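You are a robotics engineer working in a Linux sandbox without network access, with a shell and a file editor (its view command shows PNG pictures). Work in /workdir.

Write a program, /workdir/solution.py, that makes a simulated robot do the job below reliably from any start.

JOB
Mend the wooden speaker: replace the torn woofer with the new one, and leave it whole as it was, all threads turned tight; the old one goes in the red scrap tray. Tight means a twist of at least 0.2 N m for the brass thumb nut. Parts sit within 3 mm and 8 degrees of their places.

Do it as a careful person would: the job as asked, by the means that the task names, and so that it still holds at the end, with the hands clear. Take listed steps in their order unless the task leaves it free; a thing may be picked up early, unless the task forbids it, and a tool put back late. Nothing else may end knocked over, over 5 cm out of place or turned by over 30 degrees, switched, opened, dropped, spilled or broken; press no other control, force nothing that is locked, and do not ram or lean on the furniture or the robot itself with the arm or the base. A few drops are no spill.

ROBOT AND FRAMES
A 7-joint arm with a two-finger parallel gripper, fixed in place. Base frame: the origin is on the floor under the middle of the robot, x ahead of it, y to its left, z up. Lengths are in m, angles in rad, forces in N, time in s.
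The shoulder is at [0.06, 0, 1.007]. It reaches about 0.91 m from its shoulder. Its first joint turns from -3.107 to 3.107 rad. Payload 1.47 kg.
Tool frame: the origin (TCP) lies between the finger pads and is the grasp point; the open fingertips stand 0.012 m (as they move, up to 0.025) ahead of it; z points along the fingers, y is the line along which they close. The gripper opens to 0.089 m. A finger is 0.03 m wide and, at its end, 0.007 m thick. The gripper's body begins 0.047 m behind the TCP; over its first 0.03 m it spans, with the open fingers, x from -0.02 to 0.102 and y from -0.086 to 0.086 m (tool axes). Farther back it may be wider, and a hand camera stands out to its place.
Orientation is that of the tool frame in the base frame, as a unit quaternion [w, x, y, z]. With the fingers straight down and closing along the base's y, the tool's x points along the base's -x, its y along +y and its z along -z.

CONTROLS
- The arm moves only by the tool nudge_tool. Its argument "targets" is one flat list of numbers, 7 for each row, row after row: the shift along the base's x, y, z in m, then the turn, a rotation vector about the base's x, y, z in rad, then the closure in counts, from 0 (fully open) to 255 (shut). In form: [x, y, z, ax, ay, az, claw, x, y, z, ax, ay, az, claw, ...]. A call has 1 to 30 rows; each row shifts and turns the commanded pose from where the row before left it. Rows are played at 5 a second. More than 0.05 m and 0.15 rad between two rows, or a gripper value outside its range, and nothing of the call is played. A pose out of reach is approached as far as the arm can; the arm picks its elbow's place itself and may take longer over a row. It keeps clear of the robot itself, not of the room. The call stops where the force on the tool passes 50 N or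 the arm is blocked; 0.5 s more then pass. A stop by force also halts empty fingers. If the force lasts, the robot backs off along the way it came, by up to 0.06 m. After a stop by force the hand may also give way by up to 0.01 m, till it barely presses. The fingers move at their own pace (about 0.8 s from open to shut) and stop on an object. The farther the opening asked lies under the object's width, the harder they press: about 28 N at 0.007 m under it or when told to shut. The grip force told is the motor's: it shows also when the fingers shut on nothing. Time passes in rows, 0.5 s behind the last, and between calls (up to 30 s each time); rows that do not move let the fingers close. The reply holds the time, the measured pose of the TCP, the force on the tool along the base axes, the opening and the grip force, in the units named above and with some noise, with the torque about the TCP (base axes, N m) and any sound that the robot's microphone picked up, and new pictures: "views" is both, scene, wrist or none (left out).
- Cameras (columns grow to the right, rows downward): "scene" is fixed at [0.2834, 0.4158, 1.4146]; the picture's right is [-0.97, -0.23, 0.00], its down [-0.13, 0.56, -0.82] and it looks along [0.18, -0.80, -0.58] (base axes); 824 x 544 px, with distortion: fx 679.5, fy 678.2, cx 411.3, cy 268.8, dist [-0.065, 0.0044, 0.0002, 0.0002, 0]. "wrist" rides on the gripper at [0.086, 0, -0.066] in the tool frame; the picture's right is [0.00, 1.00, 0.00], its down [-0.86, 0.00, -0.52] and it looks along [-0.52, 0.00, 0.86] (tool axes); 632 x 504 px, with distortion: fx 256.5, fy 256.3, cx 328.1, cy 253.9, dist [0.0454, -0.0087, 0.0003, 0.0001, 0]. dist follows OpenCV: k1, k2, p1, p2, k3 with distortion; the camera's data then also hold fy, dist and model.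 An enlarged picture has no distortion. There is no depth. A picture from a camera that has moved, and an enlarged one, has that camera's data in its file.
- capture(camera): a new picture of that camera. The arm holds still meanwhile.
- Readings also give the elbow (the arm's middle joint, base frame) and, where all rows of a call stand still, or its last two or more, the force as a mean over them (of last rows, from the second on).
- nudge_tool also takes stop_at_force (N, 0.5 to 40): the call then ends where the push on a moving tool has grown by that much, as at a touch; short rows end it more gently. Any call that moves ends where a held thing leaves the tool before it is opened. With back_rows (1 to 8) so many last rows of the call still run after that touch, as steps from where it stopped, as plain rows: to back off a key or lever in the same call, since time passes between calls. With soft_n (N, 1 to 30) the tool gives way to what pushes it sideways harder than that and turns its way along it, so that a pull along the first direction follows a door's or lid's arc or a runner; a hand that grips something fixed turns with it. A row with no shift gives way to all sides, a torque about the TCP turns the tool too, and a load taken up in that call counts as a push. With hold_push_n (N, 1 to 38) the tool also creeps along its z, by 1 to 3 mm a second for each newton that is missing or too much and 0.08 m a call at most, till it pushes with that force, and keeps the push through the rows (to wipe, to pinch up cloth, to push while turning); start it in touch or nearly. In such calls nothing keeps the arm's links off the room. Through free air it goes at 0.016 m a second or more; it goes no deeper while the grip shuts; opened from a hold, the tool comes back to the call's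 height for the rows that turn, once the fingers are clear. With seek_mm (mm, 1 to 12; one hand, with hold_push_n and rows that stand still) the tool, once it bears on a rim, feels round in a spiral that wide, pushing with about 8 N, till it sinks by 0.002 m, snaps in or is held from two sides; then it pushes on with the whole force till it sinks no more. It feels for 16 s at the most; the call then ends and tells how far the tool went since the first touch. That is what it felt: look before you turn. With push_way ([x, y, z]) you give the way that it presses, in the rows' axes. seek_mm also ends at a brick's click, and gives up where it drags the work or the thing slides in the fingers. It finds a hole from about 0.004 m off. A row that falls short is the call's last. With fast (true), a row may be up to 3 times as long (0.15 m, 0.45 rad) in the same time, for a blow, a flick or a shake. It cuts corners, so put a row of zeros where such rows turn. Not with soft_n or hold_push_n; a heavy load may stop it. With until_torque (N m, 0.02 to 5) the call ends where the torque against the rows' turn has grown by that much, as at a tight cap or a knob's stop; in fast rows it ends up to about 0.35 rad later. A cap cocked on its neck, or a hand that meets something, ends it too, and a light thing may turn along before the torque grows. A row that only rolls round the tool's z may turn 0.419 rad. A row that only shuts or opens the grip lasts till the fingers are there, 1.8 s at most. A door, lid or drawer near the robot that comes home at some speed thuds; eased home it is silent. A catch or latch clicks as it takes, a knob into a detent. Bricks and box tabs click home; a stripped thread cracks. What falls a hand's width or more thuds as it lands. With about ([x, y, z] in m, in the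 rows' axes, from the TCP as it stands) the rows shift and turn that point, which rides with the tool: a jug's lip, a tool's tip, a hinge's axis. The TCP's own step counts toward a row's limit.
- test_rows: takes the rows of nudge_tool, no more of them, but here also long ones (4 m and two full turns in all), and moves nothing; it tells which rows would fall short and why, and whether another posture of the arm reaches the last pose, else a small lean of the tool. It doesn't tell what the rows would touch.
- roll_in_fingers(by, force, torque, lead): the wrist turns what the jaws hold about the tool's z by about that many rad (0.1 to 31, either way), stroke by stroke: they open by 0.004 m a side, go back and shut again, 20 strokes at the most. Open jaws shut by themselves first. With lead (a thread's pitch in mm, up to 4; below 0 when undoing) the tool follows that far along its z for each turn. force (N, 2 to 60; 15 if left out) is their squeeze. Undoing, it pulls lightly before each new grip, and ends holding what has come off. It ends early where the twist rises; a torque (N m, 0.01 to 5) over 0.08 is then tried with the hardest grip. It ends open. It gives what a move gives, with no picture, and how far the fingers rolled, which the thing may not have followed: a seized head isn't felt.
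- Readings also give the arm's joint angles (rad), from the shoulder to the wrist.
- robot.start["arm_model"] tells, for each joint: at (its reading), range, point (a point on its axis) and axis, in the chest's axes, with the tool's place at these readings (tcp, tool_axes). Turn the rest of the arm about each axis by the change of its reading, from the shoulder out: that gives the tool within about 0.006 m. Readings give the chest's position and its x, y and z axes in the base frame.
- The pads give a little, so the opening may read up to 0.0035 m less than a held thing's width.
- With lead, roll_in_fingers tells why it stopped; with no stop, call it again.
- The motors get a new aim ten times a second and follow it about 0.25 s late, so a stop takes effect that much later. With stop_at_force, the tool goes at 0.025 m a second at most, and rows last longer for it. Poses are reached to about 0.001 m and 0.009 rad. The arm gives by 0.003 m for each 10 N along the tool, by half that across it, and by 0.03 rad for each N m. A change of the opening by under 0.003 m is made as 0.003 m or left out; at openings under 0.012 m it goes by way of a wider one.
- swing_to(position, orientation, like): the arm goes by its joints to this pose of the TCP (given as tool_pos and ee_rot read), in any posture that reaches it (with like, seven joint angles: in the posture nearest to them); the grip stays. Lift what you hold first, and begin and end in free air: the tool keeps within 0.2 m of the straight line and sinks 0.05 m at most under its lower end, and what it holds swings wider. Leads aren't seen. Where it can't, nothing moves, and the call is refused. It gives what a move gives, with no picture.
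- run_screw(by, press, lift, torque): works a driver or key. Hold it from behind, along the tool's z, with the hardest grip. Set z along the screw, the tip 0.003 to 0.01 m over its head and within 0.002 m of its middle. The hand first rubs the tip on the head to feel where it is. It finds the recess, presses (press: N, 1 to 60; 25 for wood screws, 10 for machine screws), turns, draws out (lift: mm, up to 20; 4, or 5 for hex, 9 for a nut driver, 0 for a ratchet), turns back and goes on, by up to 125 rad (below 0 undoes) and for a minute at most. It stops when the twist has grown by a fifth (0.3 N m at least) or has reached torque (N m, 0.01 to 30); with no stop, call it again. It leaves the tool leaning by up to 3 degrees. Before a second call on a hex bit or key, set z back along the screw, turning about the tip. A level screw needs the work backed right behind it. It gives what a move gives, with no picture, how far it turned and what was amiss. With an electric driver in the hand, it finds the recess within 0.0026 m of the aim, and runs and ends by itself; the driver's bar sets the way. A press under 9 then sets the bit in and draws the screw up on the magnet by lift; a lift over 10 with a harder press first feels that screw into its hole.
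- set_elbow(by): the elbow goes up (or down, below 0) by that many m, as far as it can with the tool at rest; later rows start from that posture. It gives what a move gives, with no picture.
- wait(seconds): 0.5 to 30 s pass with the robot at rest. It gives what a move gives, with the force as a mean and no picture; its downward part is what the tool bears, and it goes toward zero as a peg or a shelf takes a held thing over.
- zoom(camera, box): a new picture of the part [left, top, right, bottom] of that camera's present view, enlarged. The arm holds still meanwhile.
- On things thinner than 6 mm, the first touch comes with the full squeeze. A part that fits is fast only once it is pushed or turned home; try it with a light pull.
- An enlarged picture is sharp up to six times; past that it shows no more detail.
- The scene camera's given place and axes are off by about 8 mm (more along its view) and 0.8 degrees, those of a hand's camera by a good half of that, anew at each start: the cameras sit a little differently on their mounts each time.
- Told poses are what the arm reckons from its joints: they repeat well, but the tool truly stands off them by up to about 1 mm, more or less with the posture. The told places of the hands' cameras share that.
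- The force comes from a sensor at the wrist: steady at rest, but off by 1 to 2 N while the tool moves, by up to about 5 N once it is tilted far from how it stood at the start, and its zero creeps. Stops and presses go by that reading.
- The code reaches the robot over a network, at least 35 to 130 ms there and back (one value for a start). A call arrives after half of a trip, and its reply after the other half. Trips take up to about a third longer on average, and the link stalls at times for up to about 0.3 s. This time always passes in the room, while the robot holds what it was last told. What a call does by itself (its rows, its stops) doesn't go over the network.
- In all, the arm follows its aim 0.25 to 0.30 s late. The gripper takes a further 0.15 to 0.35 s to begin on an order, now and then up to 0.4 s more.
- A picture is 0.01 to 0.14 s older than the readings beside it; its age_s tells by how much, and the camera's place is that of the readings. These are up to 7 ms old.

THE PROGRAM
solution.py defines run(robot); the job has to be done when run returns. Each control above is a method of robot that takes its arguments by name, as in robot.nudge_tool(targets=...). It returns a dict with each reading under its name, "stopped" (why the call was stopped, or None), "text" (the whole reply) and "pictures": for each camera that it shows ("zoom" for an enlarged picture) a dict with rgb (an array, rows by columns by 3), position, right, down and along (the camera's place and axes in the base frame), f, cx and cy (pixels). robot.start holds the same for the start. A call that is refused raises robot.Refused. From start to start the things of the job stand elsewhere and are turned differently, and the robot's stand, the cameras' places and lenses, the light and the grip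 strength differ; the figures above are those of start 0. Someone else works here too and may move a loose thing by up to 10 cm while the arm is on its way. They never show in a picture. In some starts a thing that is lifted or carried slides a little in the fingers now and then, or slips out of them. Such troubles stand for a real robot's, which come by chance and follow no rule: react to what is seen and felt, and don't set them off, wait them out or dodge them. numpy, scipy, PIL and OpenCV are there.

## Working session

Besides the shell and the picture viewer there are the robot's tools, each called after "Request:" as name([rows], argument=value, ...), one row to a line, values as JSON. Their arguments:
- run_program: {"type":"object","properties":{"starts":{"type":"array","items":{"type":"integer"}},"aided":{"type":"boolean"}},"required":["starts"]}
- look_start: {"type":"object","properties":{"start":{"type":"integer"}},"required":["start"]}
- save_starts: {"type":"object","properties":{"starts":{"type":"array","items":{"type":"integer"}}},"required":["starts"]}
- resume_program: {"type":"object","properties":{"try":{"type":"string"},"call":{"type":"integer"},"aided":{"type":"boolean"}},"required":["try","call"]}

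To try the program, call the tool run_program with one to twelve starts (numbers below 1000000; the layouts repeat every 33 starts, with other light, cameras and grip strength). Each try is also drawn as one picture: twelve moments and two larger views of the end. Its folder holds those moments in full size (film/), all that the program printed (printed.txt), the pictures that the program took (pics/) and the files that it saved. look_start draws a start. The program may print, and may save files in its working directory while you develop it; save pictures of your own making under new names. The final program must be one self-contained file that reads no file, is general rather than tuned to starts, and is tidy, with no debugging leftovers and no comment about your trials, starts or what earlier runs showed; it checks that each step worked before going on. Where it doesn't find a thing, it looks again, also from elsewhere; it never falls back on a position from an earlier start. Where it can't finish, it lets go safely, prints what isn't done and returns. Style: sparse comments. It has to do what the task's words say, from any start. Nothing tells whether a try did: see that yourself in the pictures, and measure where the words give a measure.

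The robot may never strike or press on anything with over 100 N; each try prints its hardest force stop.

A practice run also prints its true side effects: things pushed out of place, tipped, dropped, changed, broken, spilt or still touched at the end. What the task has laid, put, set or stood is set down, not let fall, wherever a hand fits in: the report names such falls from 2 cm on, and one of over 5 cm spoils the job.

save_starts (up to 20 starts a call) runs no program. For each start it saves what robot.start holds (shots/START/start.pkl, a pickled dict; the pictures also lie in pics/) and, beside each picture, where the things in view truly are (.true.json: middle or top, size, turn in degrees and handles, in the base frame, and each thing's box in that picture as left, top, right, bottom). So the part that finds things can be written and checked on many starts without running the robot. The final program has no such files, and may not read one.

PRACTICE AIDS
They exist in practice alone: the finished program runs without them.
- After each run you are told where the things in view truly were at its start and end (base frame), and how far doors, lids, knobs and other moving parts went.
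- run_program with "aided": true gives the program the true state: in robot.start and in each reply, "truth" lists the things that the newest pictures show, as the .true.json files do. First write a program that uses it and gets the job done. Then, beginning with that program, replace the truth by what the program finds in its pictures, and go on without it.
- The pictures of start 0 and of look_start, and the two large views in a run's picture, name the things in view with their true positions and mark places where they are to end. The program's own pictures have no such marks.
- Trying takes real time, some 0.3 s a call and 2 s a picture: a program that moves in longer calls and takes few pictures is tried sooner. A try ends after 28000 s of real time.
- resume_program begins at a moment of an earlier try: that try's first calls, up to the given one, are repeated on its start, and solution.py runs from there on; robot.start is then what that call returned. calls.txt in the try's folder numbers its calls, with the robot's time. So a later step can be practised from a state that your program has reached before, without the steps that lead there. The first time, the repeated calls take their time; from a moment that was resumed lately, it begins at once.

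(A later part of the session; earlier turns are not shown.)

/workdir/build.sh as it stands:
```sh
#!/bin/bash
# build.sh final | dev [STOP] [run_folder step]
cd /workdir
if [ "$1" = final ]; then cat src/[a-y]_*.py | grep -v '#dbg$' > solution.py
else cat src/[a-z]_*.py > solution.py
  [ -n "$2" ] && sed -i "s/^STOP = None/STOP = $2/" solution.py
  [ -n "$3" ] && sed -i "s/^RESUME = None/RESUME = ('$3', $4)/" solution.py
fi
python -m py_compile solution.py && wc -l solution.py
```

```bash
cd /workdir && cat src/c_view.py src/e_eye.py | grep -v '#dbg$'
```

```text
# ---------------------------------------------------------------- pictures

def gripper_blocks(opening):
    """Corners of convex blocks, in the tool frame, that cover the fingers and the gripper's body."""
    y, tip = opening / 2, finger_length(opening) + 0.001
    levels = [[(tip, 0.016, y, y + 0.009), (tip - 0.042, 0.016, y, y + 0.014)],
              [(tip - 0.036, 0.016, y, y + 0.02), (tip - 0.058, 0.02, y - 0.006, y + 0.032),
               (-0.05, 0.022, 0.0, y + 0.04)]]
    fingers = [[(s * x, side * b, z) for z, x, *across in block for b in across for s in SIDES]
               for block in levels for side in SIDES]
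    body = [(x, s * 0.06, z) for x in (-0.04, 0.026) for s in SIDES for z in (-0.046, -0.07)]
    return [*fingers, body]


def finger_length(opening):
    return np.interp(opening, (0.03, 0.045, 0.07, 0.089), (0.025, 0.0235, 0.019, 0.012))


class View:
    """A picture of the hand's camera with the tool pose it was taken from."""

    def __init__(self, picture, tool, opening, mount):
        self.tool = tool
        self.rgb = np.ascontiguousarray(picture["rgb"], np.uint8)
        self.focal = np.array([picture["f"], picture.get("fy", picture["f"])], float)
        self.centre = np.array([picture["cx"], picture["cy"]], float)
        self.dist = np.array(picture.get("dist", np.zeros(5)), float)
        self.size = np.array(self.rgb.shape[1::-1])
        self.tone = cv2.GaussianBlur((self.rgb / np.float32(255)) ** np.float32(0.7), (0, 0), 0.9)
        slope = np.linalg.norm(self.tone[1:, ::3] - self.tone[:-1, ::3], axis=2)
        self.grain = max(float(np.percentile(slope, 40)), 0.002)
        self.fields = {}
        self.opening = opening
        self.mask(mount)

    def mask(self, mount):
        self.clear = np.zeros(self.rgb.shape[:2], np.uint8)
        self.clear[3:-3, 3:-3] = 1
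        for block in gripper_blocks(self.opening):
            corners = apply(inv(mount), block)
            u = corners[:, :2] / np.maximum(corners[:, 2:], 0.004) * self.focal + self.centre
            cv2.fillConvexPoly(self.clear, cv2.convexHull(u.astype(np.int32)), 0)
        self.depth = 9 * np.float32(self.clear)

    def rays(self, step):
        u = np.mgrid[step // 2:self.size[0]:step, step // 2:self.size[1]:step].T.astype(float)
        flat = cv2.undistortPoints(((u - self.centre) / self.focal).reshape(-1, 1, 2), np.eye(3), self.dist)
        return np.dstack([flat.reshape(u.shape), np.ones(u.shape[:2])])

    def pixels(self, points):
        depth = np.maximum(points[..., 2], 1e-4)
        x, y = points[..., 0] / depth, points[..., 1] / depth
        k1, k2, p1, p2, _ = self.dist
        rr = x * x + y * y
        gain = 1 + rr * (k1 + rr * k2)
        u = np.stack([x * gain + 2 * p1 * x * y + p2 * (rr + 2 * x * x),
                      y * gain + 2 * p2 * x * y + p1 * (rr + 2 * y * y)], -1)
        return np.where((rr < 3)[..., None], u * self.focal + self.centre, -1000.0)

    def outline(self, shape, T):
        """Pixels, normals and pixels per metre of a shape; T (or a stack) leads into the camera."""
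        turn = np.swapaxes(T[..., :3, :3], -1, -2)
        points = shape[:, :3] @ turn + T[..., None, :3, 3]
        ways = shape[:, 3:6] @ turn
        if shape[:, 6].any():
            side = np.cross(ways, points)
            points = points + side * shape[:, 6:7] / (np.linalg.norm(side, axis=-1, keepdims=True) + 1e-9)
        u = self.pixels(points)
        along = self.pixels(points + 1e-4 * ways) - u
        along /= np.linalg.norm(along, axis=-1, keepdims=True) + 1e-12
        return u, along[..., ::-1] * (-1, 1), self.focal[0] / np.maximum(points[..., 2], 0.02)

    def shown(self, shape, T, u):
        """Which points of a shape are in the picture, not hidden and not turned away."""
        outward = np.cross(shape[:, 3:6], (0, 0, 1)) * shape[:, 8:]
        eye = -np.einsum("...ji,...j->...i", T[..., :3, :3], T[..., :3, 3])
        wall = eye @ outward.T > (shape[:, :3] * outward).sum(1)
        face = (eye[..., 2:] - shape[:, 2]) * shape[:, 7] > 0
        depth = np.maximum(T[..., 2, :3] @ shape[:, :3].T + T[..., 2, 3:], 0)
        # A wide, flat thing seen edge-on would fit any straight edge.
        eye = eye - shape[:, :3].mean(0)
        facing = (abs(eye[..., 2:]) > 0.3 * np.linalg.norm(eye, axis=-1, keepdims=True)) | (np.ptp(shape[:, 0]) < 0.05)
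        return (face | wall | ~shape[:, 7:].any(1)) & facing & (self.sample(self.depth, u) > depth)

    def sample(self, image, u):
        flat = u.reshape(-1, u.shape[-2], 2).astype(np.float32)
        values = cv2.remap(image, flat[..., 0], flat[..., 1], cv2.INTER_LINEAR)
        return values.reshape(u.shape[:-1] + image.shape[2:])

    def cells(self, u):
        return tuple(np.moveaxis(np.clip(u + 0.5, 0, self.size - 1).astype(int), -1, 0)[::-1])

    def edges(self, shape, T, span):
        """The edge next to each point of the shape, sought within span metres along its normal."""
        u, normal, scale = self.outline(shape, T)
        width = np.clip(span * scale, 1.5, 40)[:, None]
        steps = np.arange(-np.ceil(width.max()) - 1, np.ceil(width.max()) + 1.1, 0.5)
        track = u[:, None] + steps[:, None] * normal[:, None]
        along = (normal[:, ::-1] * (1, -1))[:, None]
        profile = sum(self.sample(self.tone, track + k * along) for k in (-2, -1, 0, 1, 2)) / 5
        slope = np.linalg.norm(profile[:, 2:] - profile[:, :-2], axis=2)
        before, here, after, steps = slope[:, :-2], slope[:, 1:-1], slope[:, 2:], steps[2:-2]
        peak = (here >= before) & (here > after) & (here > 1.5 * self.grain) & (abs(steps) <= width)
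        peak &= (self.sample(self.clear, track[:, 2:-2]) > 0) & self.shown(shape, T, u)[:, None]
        best = np.argmax(peak * np.sqrt(here) * np.exp(-(steps / width) ** 2), 1)
        pick = np.arange(len(best)), best
        bend = np.minimum(before[pick] - 2 * here[pick] + after[pick], -1e-9)
        offset = steps[best] + np.clip(0.25 * (before[pick] - after[pick]) / bend, -0.5, 0.5)
        return u + offset[:, None] * normal, normal, scale, peak[pick]

    def match(self, shape, T, blur=0):
        """A tally of how well the picture's edges run along the part of the shape that shows."""
        if blur not in self.fields:
            edges = edge_field(self.tone, self.grain)
            self.fields[blur] = cv2.GaussianBlur(edges, (0, 0), blur) if blur else edges
        u, normal, _ = self.outline(shape, T)
        edges, shown = self.sample(self.fields[blur], u), self.shown(shape, T, u)
        nx, ny = normal[..., 0], normal[..., 1]
        agreement = edges[..., 0] * (nx * nx - ny * ny) + edges[..., 1] * 2 * nx * ny
        return tally(agreement, shown)

    def nearness(self, shape, poses, reach):
        """As match, for many poses, but any edge within reach that runs the right way counts."""
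        pixels = round(reach * self.focal[0] / max(np.linalg.norm(poses[:, :3, 3].mean(0)), 0.1))
        angles = np.arange(8) * np.pi / 4
        agreement = edge_field(self.tone, self.grain) @ np.float32([np.cos(angles), np.sin(angles)])
        disc = cv2.getStructuringElement(cv2.MORPH_ELLIPSE, (2 * pixels + 1,) * 2)
        near = np.dstack([cv2.blur(cv2.dilate(np.maximum(agreement[..., k], 0) ** 2, disc), (pixels + 1,) * 2)
                          for k in range(8)])
        scores = []
        for T in np.array_split(poses, 1 + len(poses) // 1000):
            u, normal, _ = self.outline(shape, T)
            way = np.round(np.arctan2(normal[..., 1], normal[..., 0]) * 8 / np.pi).astype(int) % 8
            scores.append(tally(near[(*self.cells(u), way)], self.shown(shape, T, u)))
        return np.hstack(scores)


def tally(agreement, shown):
    """The sum that was reached and the one that could have been; hidden points count a little."""
    return np.array([(agreement * shown).sum(-1), 0.75 * shown.sum(-1) + 0.25 * shown.shape[-1]])


def edge_field(tone, grain):
    """Edge directions as doubled angles, of length near 1 on the crest of a clear edge."""
    gx = cv2.Sobel(tone, cv2.CV_32F, 1, 0, scale=0.125)
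    gy = cv2.Sobel(tone, cv2.CV_32F, 0, 1, scale=0.125)
    xx, yy, xy = (gx * gx).sum(2), (gy * gy).sum(2), (gx * gy).sum(2)
    power = xx + yy
    norm = 0.5 * power + 0.5 * cv2.dilate(power, np.ones((5, 5), np.uint8)) + (2 * grain) ** 2
    return np.dstack([(xx - yy) / norm, 2 * xy / norm]).astype(np.float32)


def fit(sights, start, sigma, spans):
    """Robust least squares on edge distances. sights: (view, shape, params -> pose in camera)."""
    start, sigma = np.array(start, float), np.array(sigma, float)
    x = start.copy()
    for span in spans:
        found = [view.edges(shape, pose(x), span) for view, shape, pose in sights]

        def misses(x):
            return np.concatenate([
                (((view.outline(shape, pose(x))[0] - u) * normal).sum(1) / scale)[ok]
                for (view, shape, pose), (u, normal, scale, ok) in zip(sights, found)])

        pixel = np.concatenate([1 / scale[ok] for _, _, scale, ok in found])
        if len(pixel) < 8:
            break
        slack = np.maximum(span / 4, 0.6 * pixel)
        miss = misses(x)
        J = np.stack([(misses(x + 1e-5 * e) - miss) / 1e-5 for e in np.eye(len(x))], 1)
        step = np.zeros(len(x))
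        for _ in range(8):
            left = (miss + J @ step) / slack
            weight = 1 / (2 * slack * (1 + left ** 2)) ** 2
            step = -np.linalg.solve((J.T * weight) @ J + np.diag(sigma ** -2),
                                    (J.T * weight) @ miss + (x - start) / sigma ** 2)
        x = x + step
    return x


# ---------------------------------------------------------------- finding things

def colour_of(rgb):
    red, green, blue = np.moveaxis(np.asarray(rgb, float) + 4, -1, 0)
    deep_red = (red > 1.75 * green) & (red > 1.6 * blue) & (green < 1.4 * blue)
    glare = (green > 180) & (blue > 0.85 * red) | (green > 235)
    return {"deep red": deep_red,
            "red": glare | deep_red | (red > 1.25 * green) & (green < 1.08 * blue),
            "brass": glare | (green > 1.3 * blue) & (red > 0.95 * green),
            "black": glare | (red < 1.25 * green) & (green < 1.25 * blue)}


def best_of(found):
    return max([(None, 0.0), *found], key=lambda pose_and_score: pose_and_score[1])


class Eye:
    """The hand's camera: its place on the gripper, and what its pictures show."""

    def __init__(self, arm):
        self.arm = arm
        picture = arm.robot.start["pictures"]["wrist"]
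        camera = frame(picture["position"])
        camera[:3, :3] = Rotation.from_matrix(
            np.stack([picture["right"], picture["down"], picture["along"]], 1)).as_matrix()
        self.mount = inv(arm.tool) @ camera
        self.lens = View(picture, arm.tool, arm.opening, self.mount)

    def into(self, view, T=np.eye(4)):
        return inv(view.tool @ self.mount) @ T

    def look(self, points=None, margin=0.012):
        """A picture; enlarged round the given points if there are any."""
        arm, box = self.arm, None
        if points is not None:
            near = apply(self.into(arm), points)
            u = self.lens.pixels(near)
            u = u[(u[:, 0] > -999) & (near[:, 2] > 0.02)]
            if len(u):
                pad = margin * self.lens.focal[0] / np.median(near[:, 2])
                low, high = np.maximum(u.min(0) - pad, 0), np.minimum(u.max(0) + pad, self.lens.size)
                share = max(*(high - low) / self.lens.size, 0.2)
                if share < 0.75:
                    size = share * self.lens.size
                    corner = np.clip((low + high - size) / 2, 0, self.lens.size - size)
                    box = [int(v) for v in (*corner, *corner + size)]
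        reply = arm.robot.zoom(camera="wrist", box=box) if box else arm.robot.capture(camera="wrist")
        return View(next(iter(reply["pictures"].values())), arm.tool, arm.opening, self.mount)

    def top_view(self, view, image, centre, span, cell):
        """The picture laid flat on the level of centre: grid points, values, and which are seen."""
        ticks = np.arange(-round(span / cell), round(span / cell) + 1) * cell
        grid = np.dstack([*np.meshgrid(ticks, ticks), np.zeros((len(ticks),) * 2)]) + centre
        u = view.pixels(apply(self.into(view), grid))
        return grid, view.sample(image, u), view.sample(view.clear, u) > 0

    def guesses(self, view, part, centre, span, count):
        """Likely places for the centre of a part's circles, at the height of centre."""
        radii = part.rings[1]
        distance = np.linalg.norm(apply(self.into(view), centre))
        cell = max(0.8 * distance / view.focal[0], min(radii[0] / 14, 2 * MM), span / 400)
        grid, tone, seen = self.top_view(view, view.tone, centre, span + radii[0], cell)
        edges = cv2.GaussianBlur(edge_field(tone, view.grain) * seen[..., None], (0, 0), 1.0)
        half = int(max(radii) / cell) + 2
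        x, y = np.meshgrid(*[np.arange(-half, half + 1)] * 2)
        band = sum(np.maximum(0, 1 - abs(np.hypot(x, y) - r / cell)) for r in radii)
        angle = 2 * np.arctan2(y, x)
        votes = sum(cv2.filter2D(edges[..., k], -1, band * wave(angle), borderType=cv2.BORDER_CONSTANT)
                    for k, wave in enumerate((np.cos, np.sin)))
        votes[np.linalg.norm(grid - centre, axis=2) > span] = 0
        peaks = (votes == ndimage.maximum_filter(votes, 7)) & (votes > 0)
        return grid[peaks][np.argsort(-votes[peaks])[:count]]

    def refine(self, views, shape, T, sigma, spans):
        """The pose near T that fits the pictures best; sigma: doubt in x, y, z and about them."""
        sights = [(view, shape, lambda x, C=self.into(view, T): C @ frame(x[:3], x[3:])) for view in views]
        x = fit(sights, np.zeros(6), np.maximum(sigma, 1e-6), spans)
        return T @ frame(x[:3], x[3:])

    def score(self, views, shape, poses, blur=0):
        return np.divide(*sum(view.match(shape, self.into(view, poses), blur) for view in views))

    def rating(self, views, part, T):
        """The score, allowing for small errors; for a small part, less what it would score on the clutter beside it."""
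        def best(shape, shifts):
            shifts = frames(np.pad(shifts, ((0, 0), (0, 4))))
            tallies = [view.match(shape, shifts @ self.into(view, T)) for view in views]
            return np.divide(*sum(one[:, np.argmax(np.divide(*one))] for one in tallies))

        near, beside = np.mgrid[-5:6, -5:6].reshape(2, -1).T * 0.2 * MM, circle(0, 0, 0, 3 * MM, 32)[:, :2]
        if not part.small:
            return best(part.shape, near)
        knurled = part.shape[:, 5] * part.shape[:, 8] > 0
        edges, ridges = part.shape[~knurled], part.shape[knurled]
        return 1.5 * best(edges, near) - best(edges, beside) + (0.4 * best(ridges, near) if len(ridges) else 0)

    def sees(self, view, points):
        """The pixels of these points, and which of them show."""
        near = apply(self.into(view), points)
        cells = view.cells(view.pixels(near))
        return cells, view.depth[cells] > np.maximum(near[..., 2], 0)

    def coloured(self, views, part, points):
        """For each point, in what share of the pictures that show it it has the part's colour."""
        hits, looks = 0.0, 0.1
        for view in views:
            cells, seen = self.sees(view, points)
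            hits, looks = hits + seen * colour_of(view.rgb[cells]).get(part.colour, True), looks + seen
        return hits / looks

    def changes(self, old, new, part):
        """Where a picture has the part's colour and differs from an earlier one from the same place."""
        lens = np.array([[new.focal[0], 0, new.centre[0]], [0, new.focal[1], new.centre[1]], [0, 0, 1]])
        step = self.into(new, old.tool @ self.mount)
        warp = lens @ (step[:3, :3] + np.outer(step[:3, 3], (0, 0, 1 / 0.3))) @ inv(lens)
        before = cv2.warpPerspective(old.tone, warp, new.size.tolist(), borderMode=cv2.BORDER_REPLICATE)
        before *= np.median((new.tone + 0.01) / (before + 0.01), (0, 1))
        square = np.ones((3, 3), np.uint8)
        excess = np.maximum(cv2.erode(before, square) - new.tone, new.tone - cv2.dilate(before, square))
        return (excess.max(2) > 0.05) & colour_of(new.rgb).get(part.colour, True)

    def track(self, views, part, T, sizes, pivot=None):
        """The pose and score of a part that may have left T by shifts and turns of these sizes."""
        pivot = T if pivot is None else pivot
        random, shifts = np.random.default_rng(0), np.zeros((1, 6))
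        pixels = MM * views[0].focal[0] / np.linalg.norm(self.into(views[0], T)[:3, 3])
        sparse = part.shape[::1 + len(part.shape) // 150]
        for spread, blur, kept in ((1, 0.8, 60), (0.3, 0.5, 30), (0.15, 0.3, 15), (0.08, 0.2, 1)):
            shifts = np.repeat(shifts, 3000 // len(shifts), 0)
            shifts += random.uniform(-spread, spread, shifts.shape) * sizes
            poses = pivot @ frames(shifts) @ inv(pivot) @ T
            order = np.argsort(-self.score(views, sparse, poses, round(blur * pixels, 1)))
            shifts = shifts[order[:kept]]
        sigma = np.ravel(np.abs(np.reshape(sizes, (2, 3)) @ (inv(pivot) @ T)[:3, :3])) / 3
        spans = np.array([2, 1, 0.6] if part.repeat else [1, 0.5]) * MM
        stayed, shifted = (self.refine(views, part.shape, P, sigma, spans) for P in (T, poses[order[0]]))
        scores = self.score(views, part.shape, np.array([stayed, shifted]))
        return (shifted, scores[1]) if scores[1] > scores[0] + 0.04 else (stayed, scores[0])

    def scan(self, views, part, middles, others, random):
        """Likely poses of a part that lies anyhow, with its circles' centre near one of these points."""
        middles = middles[self.coloured(views, part, middles) > 0.7] if part.small else middles
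        if not len(middles):
            return []
        size, count = part.size[0], min(20 * len(middles), 150000)
        tilts = abs(random.normal(0, 0.55 if part.small else 0.75, count)) * (random.random(count) < 0.7)
        tilts += random.choice([0, np.pi / 2, np.pi], count) * part.small
        turns = np.stack([random.uniform(0, 2 * np.pi, count), tilts, random.uniform(0, 2 * np.pi, count)], 1)
        poses = frames(np.hstack([random.choice(middles, count), Rotation.from_euler("ZYZ", turns).as_rotvec()]))
        to_foot = frame(-part.middle())
        sparse = placed(to_foot, part.shape[::1 + len(part.shape) // 60])
        reach = 1.5 * MM + 0.06 * size
        for kept in (3000, 1500, 600, 300, 150, 60, 30):
            scores = np.divide(*sum(view.nearness(sparse, self.into(view, poses), reach) for view in views))
            order = np.argsort(-scores)[:kept + 6000]
            sunk = -room(spread_out(poses[order], sparse[:, :3]), others).min(1) - 0.5 * reach - MM
            best = poses[order[np.argsort(np.maximum(sunk, 0) / 0.02 - scores[order])[:kept]]]
            poses = np.repeat(best, 4 + 12000 // kept, 0)
            steps = random.normal(0, 0.7 * reach, (len(poses), 6)) / np.repeat((1, 0.6 * size), 3)
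            steps[::4, 5] *= 10
            poses = np.concatenate([best, poses @ frames(steps)])
            reach *= 0.72
        turned = best[0] @ np.array([frame(turn=(np.pi, 0, 0))] if part.small else
                                    [level(0, 0, 0, yaw) for yaw in np.arange(0.2, 6.1, 0.03)]) @ to_foot
        return [best[0] @ to_foot, turned[np.argmax(self.score(views, part.shape, turned, 1.0))]]

    def confirm(self, views, part, poses):
        """The best of these poses after a fine fit, and its rating."""
        size = part.size[0]
        sizes = np.array([1, 1, 1, 1 / size, 1 / size, bool(part.repeat) / size]) * (MM + 0.02 * size)
        inside = join(*[circle(0, 0, z, 0.7 * size, 16) for z in np.linspace(0, part.size[2], 3)])[:, :3]
        poses = [self.track(views, part, T, sizes, T @ frame(part.middle()))[0] for T in poses]
        return best_of((T, self.rating(views, part, T)) for T in poses
                       if not part.small or self.coloured(views, part, apply(T, inside)).mean() > 0.35)

    def search(self, view, part, near, span, count=6, barred=lambda T: False):
        """The best pose, and its score, of a part standing level at the height of near."""
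        middle = np.array(part.rings[0])
        yaws = np.arange(0, part.repeat, 0.03) if part.repeat else [0.0]
        centre = np.array([*near[:2], near[2] + middle[2]])
        best = None, 0.0
        for place in self.guesses(view, part, centre, span + middle[0], count):
            poses = np.array([level(*place, yaw) @ frame(-middle) for yaw in yaws])
            T = poses[np.argmax(self.score([view], part.shape, poses, 1.0))]
            if barred(T):
                continue
            size = min(part.size[0] / 4, 3 * MM)
            T = self.refine([view], part.shape, T, (4 * MM, 4 * MM, 2 * MM, 0, 0, 0.05 * bool(part.repeat)),
                            (size, size / 2, size / 3))
            score = self.score([view], part.shape, T)
            if score > best[1]:
                best = T, score
        return best

    def search_tray(self, view, tray, near, span):
        centre = np.array([*near[:2], TABLE + tray.rings[0][2]])
        grid, rgb, seen = self.top_view(view, view.rgb, centre, span + 0.12, 2 * MM)
        labels, count = ndimage.label(ndimage.binary_closing(colour_of(rgb)["deep red"] & seen, iterations=2))
        sizes = np.bincount(labels.ravel(), minlength=count + 1) * (2 * MM) ** 2
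        poses = [] if tray.pose is None else [tray.pose]
        for label in np.flatnonzero(sizes[1:] > 0.008) + 1:
            middle, (a, b), angle = cv2.minAreaRect(grid[labels == label][:, :2].astype(np.float32))
            if abs(max(a, b) - 2 * tray.size[0]) < 0.03 and abs(min(a, b) - 2 * tray.size[1]) < 0.03:
                poses.append(level(*middle, TABLE, np.radians(angle + 90 * (b > a))))
        poses = [self.refine([view], tray.shape, T, (0.01, 0.01, 2 * MM, 0, 0, 0.1), (8 * MM, 4 * MM, 2 * MM))
                 for T in poses]
        return best_of((T, self.score([view], tray.shape, T)) for T in poses)

    def calibrate(self, shape, sightings):
        """Finds the camera's true place on the hand, and a thing's pose, from several views of it."""
        corners = np.array([(0.1 * a, 0.07 * b, 0.1) for a in SIDES for b in SIDES])
        seen = [apply(self.into(view, T), corners) for view, T in sightings]
        first = sightings[0][1]
        start = np.array([0] * 6 + [*first[:2, 3], TABLE, yaw_of(first)])
        sigma = np.array([0.01] * 3 + [0.015] * 3 + [0.03, 0.03, 0.2 * MM, 0.1])

        def pose(view):
            return lambda x: inv(view.tool @ self.mount @ frame(x[:3], x[3:6])) @ level(*x[6:])

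        def misses(x):
            apart = [apply(pose(view)(x), corners) - points for (view, _), points in zip(sightings, seen)]
            return np.concatenate([np.ravel(apart) / MM, (x - start) / sigma])

        x = least_squares(misses, start, x_scale=sigma, loss="soft_l1").x
        x = fit([(view, shape, pose(view)) for view, _ in sightings], x, sigma, np.array([2, 1, 0.7, 0.7]) * MM)
        self.mount = self.mount @ frame(x[:3], x[3:6])
        return level(*x[6:])
```

```bash
cd /workdir && grep -nE "log\(|#dbg|truth|pickle|open\(" solution.py; wc -l solution.py; python lint.py; cp solution.py /tmp/sol_before.py; bash build.sh final; diff solution.py /tmp/sol_before.py && echo same
```

```text
970:    plain = clear & (off < 0.07) & (tone.max(2) < np.log(250))
991:            tones.append(np.log(rgb + np.float32(4)))
1932 solution.py
0 triple blanks
1932 solution.py
same
```

Request:
run_program(starts=[153,154,155,156,157,158,159,160,161,162,163,164], aided=false)

```text
start 153: the program ran to its end; ended at 1257 s after 632 calls; force stops 0; side effects: none; picture: runs/040_start153/film.png
truly, at the start (base frame, m): speaker cabinet middle [0.464, -0.331, 0.796], turned -103.0 degrees; woofer middle [0.54, -0.588, 0.774], turned -16.0 degrees; clamp ring middle [0.472, -0.295, 0.832], turned -103.0 degrees; brass thumb nut middle [0.404, -0.28, 0.845], turned -103.0 degrees; brass thumb nut middle [0.539, -0.31, 0.845], turned -103.0 degrees; red terminal cap middle [0.437, -0.368, 0.836], turned -103.0 degrees; black terminal cap middle [0.472, -0.375, 0.836], turned -103.0 degrees; wire guard middle [0.464, -0.331, 0.852], turned -103.0 degrees; torn woofer middle [0.468, -0.311, 0.806], turned -103.0 degrees; scrap tray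 top [0.56, -0.095, 0.744], turned -90.0 degrees; red scrap tray middle [0.56, -0.095, 0.755], turned -90.0 degrees
truly, at the end (base frame, m): speaker cabinet middle [0.463, -0.33, 0.796], turned -102.0 degrees; woofer middle [0.467, -0.311, 0.806], turned -102.0 degrees; clamp ring middle [0.471, -0.295, 0.832], turned -102.0 degrees; brass thumb nut middle [0.403, -0.28, 0.845], turned 42.0 degrees; brass thumb nut middle [0.538, -0.31, 0.845], turned -130.0 degrees; red terminal cap middle [0.437, -0.367, 0.836], turned 64.0 degrees; black terminal cap middle [0.472, -0.375, 0.836], turned -122.0 degrees; wire guard middle [0.463, -0.33, 0.852], turned -102.0 degrees; torn woofer middle [0.561, -0.095, 0.778], turned -90.0 degrees; red scrap tray middle [0.56, -0.095, 0.755], turned -90.0 degrees; speaker leaflet middle [0.8, -0.293, 0.873], turned -83.0 degrees
the thumb nut is not where it was; trying again

start 154: the program ran to its end; ended at 1294 s after 644 calls; force stops 0; side effects: none; picture: runs/040_start154/film.png
truly, at the start (base frame, m): speaker cabinet middle [0.381, 0.365, 0.796], turned 5.0 degrees; woofer middle [0.664, 0.513, 0.774], turned -114.0 degrees; clamp ring middle [0.345, 0.361, 0.832], turned 5.0 degrees; brass thumb nut middle [0.352, 0.292, 0.845], turned 5.0 degrees; brass thumb nut middle [0.339, 0.43, 0.845], turned 5.0 degrees; red terminal cap middle [0.425, 0.351, 0.836], turned 5.0 degrees; black terminal cap middle [0.421, 0.386, 0.836], turned 5.0 degrees; wire guard middle [0.381, 0.365, 0.852], turned 5.0 degrees; torn woofer middle [0.362, 0.363, 0.806], turned 5.0 degrees; scrap tray top [0.195, 0.56, 0.744], turned 0.0 degrees; red scrap tray middle [0.195, 0.56, 0.755], turned 0.0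 degrees
truly, at the end (base frame, m): speaker cabinet middle [0.381, 0.364, 0.796], turned 5.0 degrees; woofer middle [0.362, 0.363, 0.806], turned 5.0 degrees; clamp ring middle [0.345, 0.361, 0.832], turned 5.0 degrees; brass thumb nut middle [0.351, 0.292, 0.845], turned -165.0 degrees; brass thumb nut middle [0.338, 0.429, 0.845], turned 70.0 degrees; red terminal cap middle [0.424, 0.35, 0.836], turned 6.0 degrees; black terminal cap middle [0.421, 0.386, 0.836], turned 20.0 degrees; wire guard middle [0.381, 0.364, 0.852], turned 5.0 degrees; torn woofer middle [0.195, 0.56, 0.778], turned 0.0 degrees; scrap tray top [0.195, 0.56, 0.744], turned 0.0 degrees; red scrap tray middle [0.195, 0.56, 0.755], turned 0.0 degrees
the black cap is not where it was; trying again

start 155: the program ran to its end; ended at 1120 s after 575 calls; force stops 0; side effects: none; picture: runs/040_start155/film.png
truly, at the start (base frame, m): speaker cabinet middle [0.667, 0.038, 0.796], turned -56.0 degrees; woofer middle [0.906, -0.104, 0.774], turned 101.0 degrees; clamp ring middle [0.646, 0.068, 0.832], turned -56.0 degrees; brass thumb nut middle [0.589, 0.029, 0.845], turned -56.0 degrees; brass thumb nut middle [0.703, 0.107, 0.845], turned -56.0 degrees; red terminal cap middle [0.676, -0.006, 0.836], turned -56.0 degrees; black terminal cap middle [0.705, 0.014, 0.836], turned -56.0 degrees; wire guard middle [0.667, 0.038, 0.852], turned -56.0 degrees; torn woofer middle [0.656, 0.055, 0.806], turned -56.0 degrees; scrap tray top [0.675, 0.329, 0.744], turned -45.0 degrees; red scrap tray middle [0.675, 0.329, 0.755], turned -45.0 degrees; blue channel board middle [0.415, 0.575, 0.756], turned -45.0 degrees
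truly, at the end (base frame, m): speaker cabinet middle [0.666, 0.038, 0.796], turned -55.0 degrees; woofer middle [0.655, 0.055, 0.806], turned -55.0 degrees; clamp ring middle [0.645, 0.068, 0.832], turned -56.0 degrees; brass thumb nut middle [0.589, 0.029, 0.845], turned -76.0 degrees; brass thumb nut middle [0.702, 0.107, 0.845], turned 110.0 degrees; red terminal cap middle [0.675, -0.006, 0.836], turned -91.0 degrees; black terminal cap middle [0.705, 0.014, 0.836], turned -14.0 degrees; wire guard middle [0.666, 0.038, 0.852], turned -55.0 degrees; torn woofer middle [0.676, 0.33, 0.778], turned -45.0 degrees; scrap tray top [0.675, 0.329, 0.744], turned -45.0 degrees; red scrap tray middle [0.675, 0.329, 0.755], turned -45.0 degrees

start 156: the program ran to its end; ended at 1416 s after 753 calls; force stops 0; side effects: none; picture: runs/040_start156/film.png
truly, at the start (base frame, m): speaker cabinet middle [0.54, 0.088, 0.796], turned -92.0 degrees; woofer middle [0.681, -0.181, 0.774], turned -171.0 degrees; clamp ring middle [0.542, 0.124, 0.832], turned -92.0 degrees; brass thumb nut middle [0.473, 0.127, 0.845], turned -92.0 degrees; brass thumb nut middle [0.611, 0.122, 0.845], turned -92.0 degrees; red terminal cap middle [0.521, 0.047, 0.836], turned -92.0 degrees; black terminal cap middle [0.557, 0.046, 0.836], turned -92.0 degrees; wire guard middle [0.54, 0.088, 0.852], turned -92.0 degrees; torn woofer middle [0.541, 0.108, 0.806], turned -92.0 degrees; scrap tray top [0.732, 0.046, 0.744], turned 94.0 degrees
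truly, at the end (base frame, m): speaker cabinet middle [0.54, 0.088, 0.796], turned -92.0 degrees; woofer middle [0.541, 0.108, 0.806], turned -92.0 degrees; clamp ring middle [0.542, 0.124, 0.832], turned -93.0 degrees; brass thumb nut middle [0.472, 0.127, 0.845], turned 143.0 degrees; brass thumb nut middle [0.61, 0.122, 0.845], turned 96.0 degrees; red terminal cap middle [0.52, 0.047, 0.836], turned -87.0 degrees; black terminal cap middle [0.556, 0.046, 0.836], turned -78.0 degrees; wire guard middle [0.54, 0.088, 0.852], turned -92.0 degrees; torn woofer middle [0.732, 0.046, 0.778], turned -86.0 degrees; scrap tray top [0.732, 0.046, 0.744], turned 94.0 degrees; red scrap tray middle [0.732, 0.046, 0.755], turned 94.0 degrees
the hand was stopped on its way; trying again
the new woofer is not where it was; trying again
the hand was stopped on its way; trying again

start 157: the program ran to its end; ended at 1214 s after 607 calls; force stops 0; side effects: none; picture: runs/040_start157/film.png
truly, at the start (base frame, m): speaker cabinet middle [0.645, 0.123, 0.796], turned -44.0 degrees; woofer middle [0.742, 0.317, 0.774], turned -115.0 degrees; clamp ring middle [0.619, 0.148, 0.832], turned -44.0 degrees; brass thumb nut middle [0.571, 0.099, 0.845], turned -44.0 degrees; brass thumb nut middle [0.668, 0.197, 0.845], turned -44.0 degrees; red terminal cap middle [0.662, 0.081, 0.836], turned -44.0 degrees; black terminal cap middle [0.688, 0.106, 0.836], turned -44.0 degrees; wire guard middle [0.645, 0.123, 0.852], turned -44.0 degrees; torn woofer middle [0.631, 0.137, 0.806], turned -44.0 degrees; scrap tray top [0.569, 0.435, 0.744], turned -45.0 degrees
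truly, at the end (base frame, m): speaker cabinet middle [0.644, 0.123, 0.796], turned -44.0 degrees; woofer middle [0.631, 0.136, 0.806], turned -44.0 degrees; clamp ring middle [0.618, 0.148, 0.832], turned -44.0 degrees; brass thumb nut middle [0.57, 0.098, 0.845], turned -44.0 degrees; brass thumb nut middle [0.667, 0.197, 0.845], turned -22.0 degrees; red terminal cap middle [0.662, 0.08, 0.836], turned -85.0 degrees; black terminal cap middle [0.687, 0.106, 0.836], turned -56.0 degrees; wire guard middle [0.644, 0.123, 0.852], turned -44.0 degrees; torn woofer middle [0.571, 0.435, 0.778], turned -45.0 degrees; scrap tray top [0.569, 0.435, 0.744], turned -45.0 degrees; red scrap tray middle [0.569, 0.435, 0.755], turned -45.0 degrees; body sleeve middle [0.997, -0.035, 0.775], turned -45.0 degrees
the hand was stopped on its way; trying again

start 158: the program ran to its end; ended at 1123 s after 566 calls; force stops 0; side effects: none; picture: runs/040_start158/film.png
truly, at the start (base frame, m): speaker cabinet middle [0.645, 0.032, 0.796], turned -48.0 degrees; woofer middle [0.835, 0.171, 0.774], turned 133.0 degrees; clamp ring middle [0.621, 0.059, 0.832], turned -48.0 degrees; brass thumb nut middle [0.57, 0.014, 0.845], turned -48.0 degrees; brass thumb nut middle [0.673, 0.105, 0.845], turned -48.0 degrees; red terminal cap middle [0.66, -0.011, 0.836], turned -48.0 degrees; black terminal cap middle [0.687, 0.013, 0.836], turned -48.0 degrees; wire guard middle [0.645, 0.032, 0.852], turned -48.0 degrees; torn woofer middle [0.632, 0.047, 0.806], turned -48.0 degrees; scrap tray top [0.605, 0.329, 0.744], turned -45.0 degrees
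truly, at the end (base frame, m): speaker cabinet middle [0.645, 0.032, 0.796], turned -48.0 degrees; woofer middle [0.632, 0.047, 0.806], turned -49.0 degrees; clamp ring middle [0.621, 0.059, 0.832], turned -49.0 degrees; brass thumb nut middle [0.569, 0.013, 0.845], turned -73.0 degrees; brass thumb nut middle [0.672, 0.105, 0.845], turned -50.0 degrees; red terminal cap middle [0.659, -0.011, 0.836], turned -7.0 degrees; black terminal cap middle [0.686, 0.013, 0.836], turned -7.0 degrees; wire guard middle [0.645, 0.032, 0.852], turned -48.0 degrees; torn woofer middle [0.605, 0.329, 0.778], turned -45.0 degrees; scrap tray top [0.605, 0.329, 0.744], turned -45.0 degrees; red scrap tray middle [0.605, 0.329, 0.755], turned -45.0 degrees

start 159: the program ran to its end; ended at 1484 s after 745 calls; force stops 0; side effects: none; picture: runs/040_start159/film.png
truly, at the start (base frame, m): speaker cabinet middle [0.627, -0.067, 0.796], turned -50.0 degrees; woofer middle [0.861, 0.047, 0.774], turned -87.0 degrees; clamp ring middle [0.604, -0.039, 0.832], turned -50.0 degrees; brass thumb nut middle [0.551, -0.083, 0.845], turned -50.0 degrees; brass thumb nut middle [0.657, 0.005, 0.845], turned -50.0 degrees; red terminal cap middle [0.64, -0.111, 0.836], turned -50.0 degrees; black terminal cap middle [0.667, -0.088, 0.836], turned -50.0 degrees; wire guard middle [0.627, -0.067, 0.852], turned -50.0 degrees; torn woofer middle [0.614, -0.052, 0.806], turned -50.0 degrees; scrap tray top [0.605, 0.258, 0.744], turned -45.0 degrees
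truly, at the end (base frame, m): speaker cabinet middle [0.627, -0.067, 0.796], turned -50.0 degrees; woofer middle [0.615, -0.052, 0.806], turned -50.0 degrees; clamp ring middle [0.604, -0.039, 0.832], turned -50.0 degrees; brass thumb nut middle [0.55, -0.083, 0.845], turned -179.0 degrees; brass thumb nut middle [0.657, 0.005, 0.845], turned -70.0 degrees; red terminal cap middle [0.64, -0.111, 0.836], turned -50.0 degrees; black terminal cap middle [0.667, -0.088, 0.836], turned -50.0 degrees; wire guard middle [0.627, -0.067, 0.852], turned -50.0 degrees; torn woofer middle [0.604, 0.259, 0.778], turned -45.0 degrees; scrap tray top [0.605, 0.258, 0.744], turned -45.0 degrees; red scrap tray middle [0.605, 0.258, 0.755], turned -45.0 degrees
the clamp ring did not come along; trying again
the hand was stopped on its way; trying again
the hand was stopped on its way; trying again
the new woofer is not where it was; trying again
the hand was stopped on its way; trying again

start 160: the program ran to its end; ended at 1272 s after 631 calls; force stops 0; side effects: none; picture: runs/040_start160/film.png
truly, at the start (base frame, m): speaker cabinet middle [0.692, -0.071, 0.796], turned -40.0 degrees; woofer middle [0.777, 0.121, 0.774], turned -146.0 degrees; clamp ring middle [0.665, -0.048, 0.832], turned -40.0 degrees; brass thumb nut middle [0.62, -0.1, 0.845], turned -40.0 degrees; brass thumb nut middle [0.71, 0.005, 0.845], turned -40.0 degrees; red terminal cap middle [0.713, -0.112, 0.836], turned -40.0 degrees; black terminal cap middle [0.736, -0.085, 0.836], turned -40.0 degrees; wire guard middle [0.692, -0.071, 0.852], turned -40.0 degrees; torn woofer middle [0.677, -0.058, 0.806], turned -40.0 degrees; scrap tray top [0.569, 0.294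, 0.744], turned -45.0 degrees; red scrap tray middle [0.569, 0.294, 0.755], turned -45.0 degrees
truly, at the end (base frame, m): speaker cabinet middle [0.692, -0.071, 0.796], turned -40.0 degrees; woofer middle [0.677, -0.058, 0.806], turned -41.0 degrees; clamp ring middle [0.664, -0.048, 0.832], turned -41.0 degrees; brass thumb nut middle [0.62, -0.1, 0.845], turned -15.0 degrees; brass thumb nut middle [0.709, 0.005, 0.845], turned -48.0 degrees; red terminal cap middle [0.712, -0.112, 0.836], turned -22.0 degrees; black terminal cap middle [0.736, -0.084, 0.836], turned -26.0 degrees; wire guard middle [0.692, -0.071, 0.852], turned -40.0 degrees; torn woofer middle [0.569, 0.294, 0.778], turned -45.0 degrees; scrap tray top [0.569, 0.294, 0.744], turned -45.0 degrees
the black cap is not where it was; trying again

start 161: the program ran to its end; ended at 1131 s after 632 calls; force stops 0; side effects: none; picture: runs/040_start161/film.png
truly, at the start (base frame, m): speaker cabinet middle [0.624, 0.027, 0.796], turned -41.0 degrees; woofer middle [0.838, 0.094, 0.774], turned -120.0 degrees; clamp ring middle [0.597, 0.05, 0.832], turned -41.0 degrees; brass thumb nut middle [0.552, -0.001, 0.845], turned -41.0 degrees; brass thumb nut middle [0.643, 0.102, 0.845], turned -41.0 degrees; red terminal cap middle [0.644, -0.015, 0.836], turned -41.0 degrees; black terminal cap middle [0.668, 0.012, 0.836], turned -41.0 degrees; wire guard middle [0.624, 0.027, 0.852], turned -41.0 degrees; torn woofer middle [0.61, 0.039, 0.806], turned -41.0 degrees; scrap tray top [0.498, 0.364, 0.744], turned -45.0 degrees; red scrap tray middle [0.498, 0.364, 0.755], turned -45.0 degrees
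truly, at the end (base frame, m): speaker cabinet middle [0.624, 0.026, 0.796], turned -41.0 degrees; woofer middle [0.61, 0.039, 0.806], turned -42.0 degrees; clamp ring middle [0.598, 0.05, 0.832], turned -41.0 degrees; brass thumb nut middle [0.551, -0.002, 0.845], turned -162.0 degrees; brass thumb nut middle [0.643, 0.102, 0.845], turned -56.0 degrees; red terminal cap middle [0.644, -0.015, 0.836], turned -65.0 degrees; black terminal cap middle [0.667, 0.012, 0.836], turned -47.0 degrees; wire guard middle [0.624, 0.026, 0.852], turned -41.0 degrees; torn woofer middle [0.499, 0.364, 0.778], turned -45.0 degrees; scrap tray top [0.498, 0.364, 0.744], turned -45.0 degrees; body sleeve middle [0.926, -0.106, 0.775], turned -45.0 degrees; red scrap tray middle [0.498, 0.364, 0.755], turned -45.0 degrees

start 162: the program ran to its end; ended at 1603 s after 780 calls; force stops 0; side effects: none; picture: runs/040_start162/film.png
truly, at the start (base frame, m): speaker cabinet middle [0.227, 0.368, 0.796], turned -6.0 degrees; woofer middle [0.553, 0.396, 0.774], turned -92.0 degrees; clamp ring middle [0.191, 0.372, 0.832], turned -6.0 degrees; brass thumb nut middle [0.183, 0.304, 0.845], turned -6.0 degrees; brass thumb nut middle [0.198, 0.441, 0.845], turned -6.0 degrees; red terminal cap middle [0.266, 0.346, 0.836], turned -6.0 degrees; black terminal cap middle [0.27, 0.382, 0.836], turned -6.0 degrees; wire guard middle [0.227, 0.368, 0.852], turned -6.0 degrees; torn woofer middle [0.207, 0.37, 0.806], turned -6.0 degrees; scrap tray top [0.383, 0.594, 0.744], turned -20.0 degrees
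truly, at the end (base frame, m): speaker cabinet middle [0.226, 0.368, 0.796], turned -6.0 degrees; woofer middle [0.207, 0.371, 0.806], turned -6.0 degrees; clamp ring middle [0.191, 0.372, 0.832], turned -7.0 degrees; brass thumb nut middle [0.183, 0.303, 0.845], turned 121.0 degrees; brass thumb nut middle [0.198, 0.441, 0.845], turned -144.0 degrees; red terminal cap middle [0.266, 0.346, 0.836], turned 11.0 degrees; black terminal cap middle [0.27, 0.381, 0.836], turned -28.0 degrees; wire guard middle [0.226, 0.368, 0.852], turned -6.0 degrees; torn woofer middle [0.384, 0.594, 0.778], turned -20.0 degrees; scrap tray top [0.383, 0.594, 0.744], turned -20.0 degrees; red scrap tray middle [0.383, 0.594, 0.755], turned -20.0 degrees
the hand was stopped on its way; trying again
the hand was stopped on its way; trying again
the hand was stopped on its way; trying again

start 163: the program ran to its end; ended at 1274 s after 667 calls; force stops 0; side effects: none; picture: runs/040_start163/film.png
truly, at the start (base frame, m): speaker cabinet middle [0.503, 0.412, 0.796], turned -59.0 degrees; woofer middle [0.774, 0.359, 0.774], turned -116.0 degrees; clamp ring middle [0.484, 0.443, 0.832], turned -59.0 degrees; brass thumb nut middle [0.425, 0.407, 0.845], turned -59.0 degrees; brass thumb nut middle [0.544, 0.478, 0.845], turned -59.0 degrees; red terminal cap middle [0.509, 0.367, 0.836], turned -59.0 degrees; black terminal cap middle [0.54, 0.385, 0.836], turned -59.0 degrees; wire guard middle [0.503, 0.412, 0.852], turned -59.0 degrees; torn woofer middle [0.493, 0.429, 0.806], turned -59.0 degrees; scrap tray top [0.322, 0.612, 0.744], turned -45.0 degrees; body sleeve middle [0.75, 0.142, 0.775], turned -45.0 degrees
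truly, at the end (base frame, m): speaker cabinet middle [0.503, 0.412, 0.796], turned -59.0 degrees; woofer middle [0.493, 0.428, 0.806], turned -59.0 degrees; clamp ring middle [0.484, 0.443, 0.832], turned -59.0 degrees; brass thumb nut middle [0.425, 0.407, 0.845], turned -92.0 degrees; brass thumb nut middle [0.544, 0.478, 0.845], turned -94.0 degrees; red terminal cap middle [0.509, 0.366, 0.836], turned -53.0 degrees; black terminal cap middle [0.54, 0.385, 0.836], turned -59.0 degrees; wire guard middle [0.503, 0.412, 0.852], turned -59.0 degrees; torn woofer middle [0.323, 0.612, 0.778], turned -45.0 degrees; scrap tray top [0.322, 0.612, 0.744], turned -45.0 degrees; red scrap tray middle [0.322, 0.612, 0.755], turned -45.0 degrees; speaker leaflet middle [0.613, 0.727, 0.873], turned -45.0 degrees; body sleeve middle [0.75, 0.142, 0.775], turned -45.0 degrees
the thumb nut is not where it was; trying again

start 164: the program ran to its end; ended at 1244 s after 703 calls; force stops 0; side effects: none; picture: runs/040_start164/film.png
truly, at the start (base frame, m): speaker cabinet middle [0.554, 0.175, 0.796], turned -36.0 degrees; woofer middle [0.815, 0.105, 0.774], turned -149.0 degrees; clamp ring middle [0.525, 0.196, 0.832], turned -36.0 degrees; brass thumb nut middle [0.484, 0.14, 0.845], turned -36.0 degrees; brass thumb nut middle [0.565, 0.252, 0.845], turned -36.0 degrees; red terminal cap middle [0.577, 0.136, 0.836], turned -36.0 degrees; black terminal cap middle [0.599, 0.165, 0.836], turned -36.0 degrees; wire guard middle [0.554, 0.175, 0.852], turned -36.0 degrees; torn woofer middle [0.538, 0.187, 0.806], turned -36.0 degrees; scrap tray top [0.569, 0.435, 0.744], turned -45.0 degrees
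truly, at the end (base frame, m): speaker cabinet middle [0.553, 0.175, 0.796], turned -36.0 degrees; woofer middle [0.538, 0.187, 0.806], turned -36.0 degrees; clamp ring middle [0.525, 0.197, 0.832], turned -37.0 degrees; brass thumb nut middle [0.484, 0.14, 0.845], turned 19.0 degrees; brass thumb nut middle [0.565, 0.252, 0.845], turned -19.0 degrees; red terminal cap middle [0.577, 0.136, 0.836], turned -30.0 degrees; black terminal cap middle [0.598, 0.165, 0.836], turned 5.0 degrees; wire guard middle [0.553, 0.175, 0.852], turned -36.0 degrees; torn woofer middle [0.568, 0.435, 0.778], turned -44.0 degrees; scrap tray top [0.569, 0.435, 0.744], turned -45.0 degrees; red scrap tray middle [0.569, 0.435, 0.755], turned -45.0 degrees
the thumb nut does not go into its place; trying again
```

```bash
cd /workdir && cp solution.py final_040.py && rm -rf src_040 && cp -r src src_040; ls runs/040_start162; for s in 156 157 159 162; do echo == $s; cat runs/040_start$s/printed.txt; grep -nE "leave|left|slip|stopp|thud" runs/040_start$s/calls.txt | cut -c1-260 | head -30; done; head -5 runs/040_start162/calls.txt | cut -c1-400; grep -n "stopped on its way" -B25 -A6 solution.py
```

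```text
calls.txt
film
film.png
pics
printed.txt
solution.py
== 156
the hand was stopped on its way; trying again
the new woofer is not where it was; trying again
the hand was stopped on its way; trying again
== 157
the hand was stopped on its way; trying again
== 159
the clamp ring did not come along; trying again
the hand was stopped on its way; trying again
the hand was stopped on its way; trying again
the new woofer is not where it was; trying again
the hand was stopped on its way; trying again
== 162
the hand was stopped on its way; trying again
the hand was stopped on its way; trying again
the hand was stopped on its way; trying again
1 0.8 s nudge_tool
2 3.0 s swing_to
3 6.3 s nudge_tool
4 7.6 s set_elbow
5 7.6 s capture
1215-
1216-    def withdraw(self):
1217-        for _ in range(2):
1218-            try:
1219-                self.empty_hand()
1220-            except (Retry, Unfinished):
1221-                pass
1222-        if self.held:
1223-            self.lower(moved_to(self.arm.tool, (*self.arm.tool[:2, 3], TABLE + self.held.grip[2])), 4)
1224-            self.let_go()
1225-        self.arm.rise(max(0.0, TABLE + 0.26 - self.arm.height), 0.04)
1226-
1227-    # ------------------------------------------------------------ getting about
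1228-
1229-    def cruise(self):
1230-        """A height of the TCP at which the hand and what it holds pass over the speaker."""
1231-        tallest = 0.14 if self.guard in self.fitted else self.cabinet.size[2]
1232-        if self.astray:
1233-            tallest += 1.2 * self.astray.size[0]
1234-        if not self.held:
1235-            return TABLE + tallest + 0.047
1236-        return TABLE + tallest + self.held.grip[2] + (0.012 if self.held.small else 0.02)
1237-
1238-    def go(self, T):
1239-        if not self.arm.travel(T, self.cruise(), 0.02 if self.held else 0.038):
1240:            raise Retry("the hand was stopped on its way")
1241-
1242-    def lower(self, T, force):
1243-        """Straight down until the hand bears on something; tells how far above T that was."""
1244-        arm, near, aim = self.arm, raised(T, 5 * MM), raised(T, -4 * MM - force * GIVE)
1245-        if arm.height < near[2, 3] + MM or arm.move(near, 3 * MM, stop_at_force=force):
1246-            if arm.move(aim, 1.5 * MM, stop_at_force=force):
```

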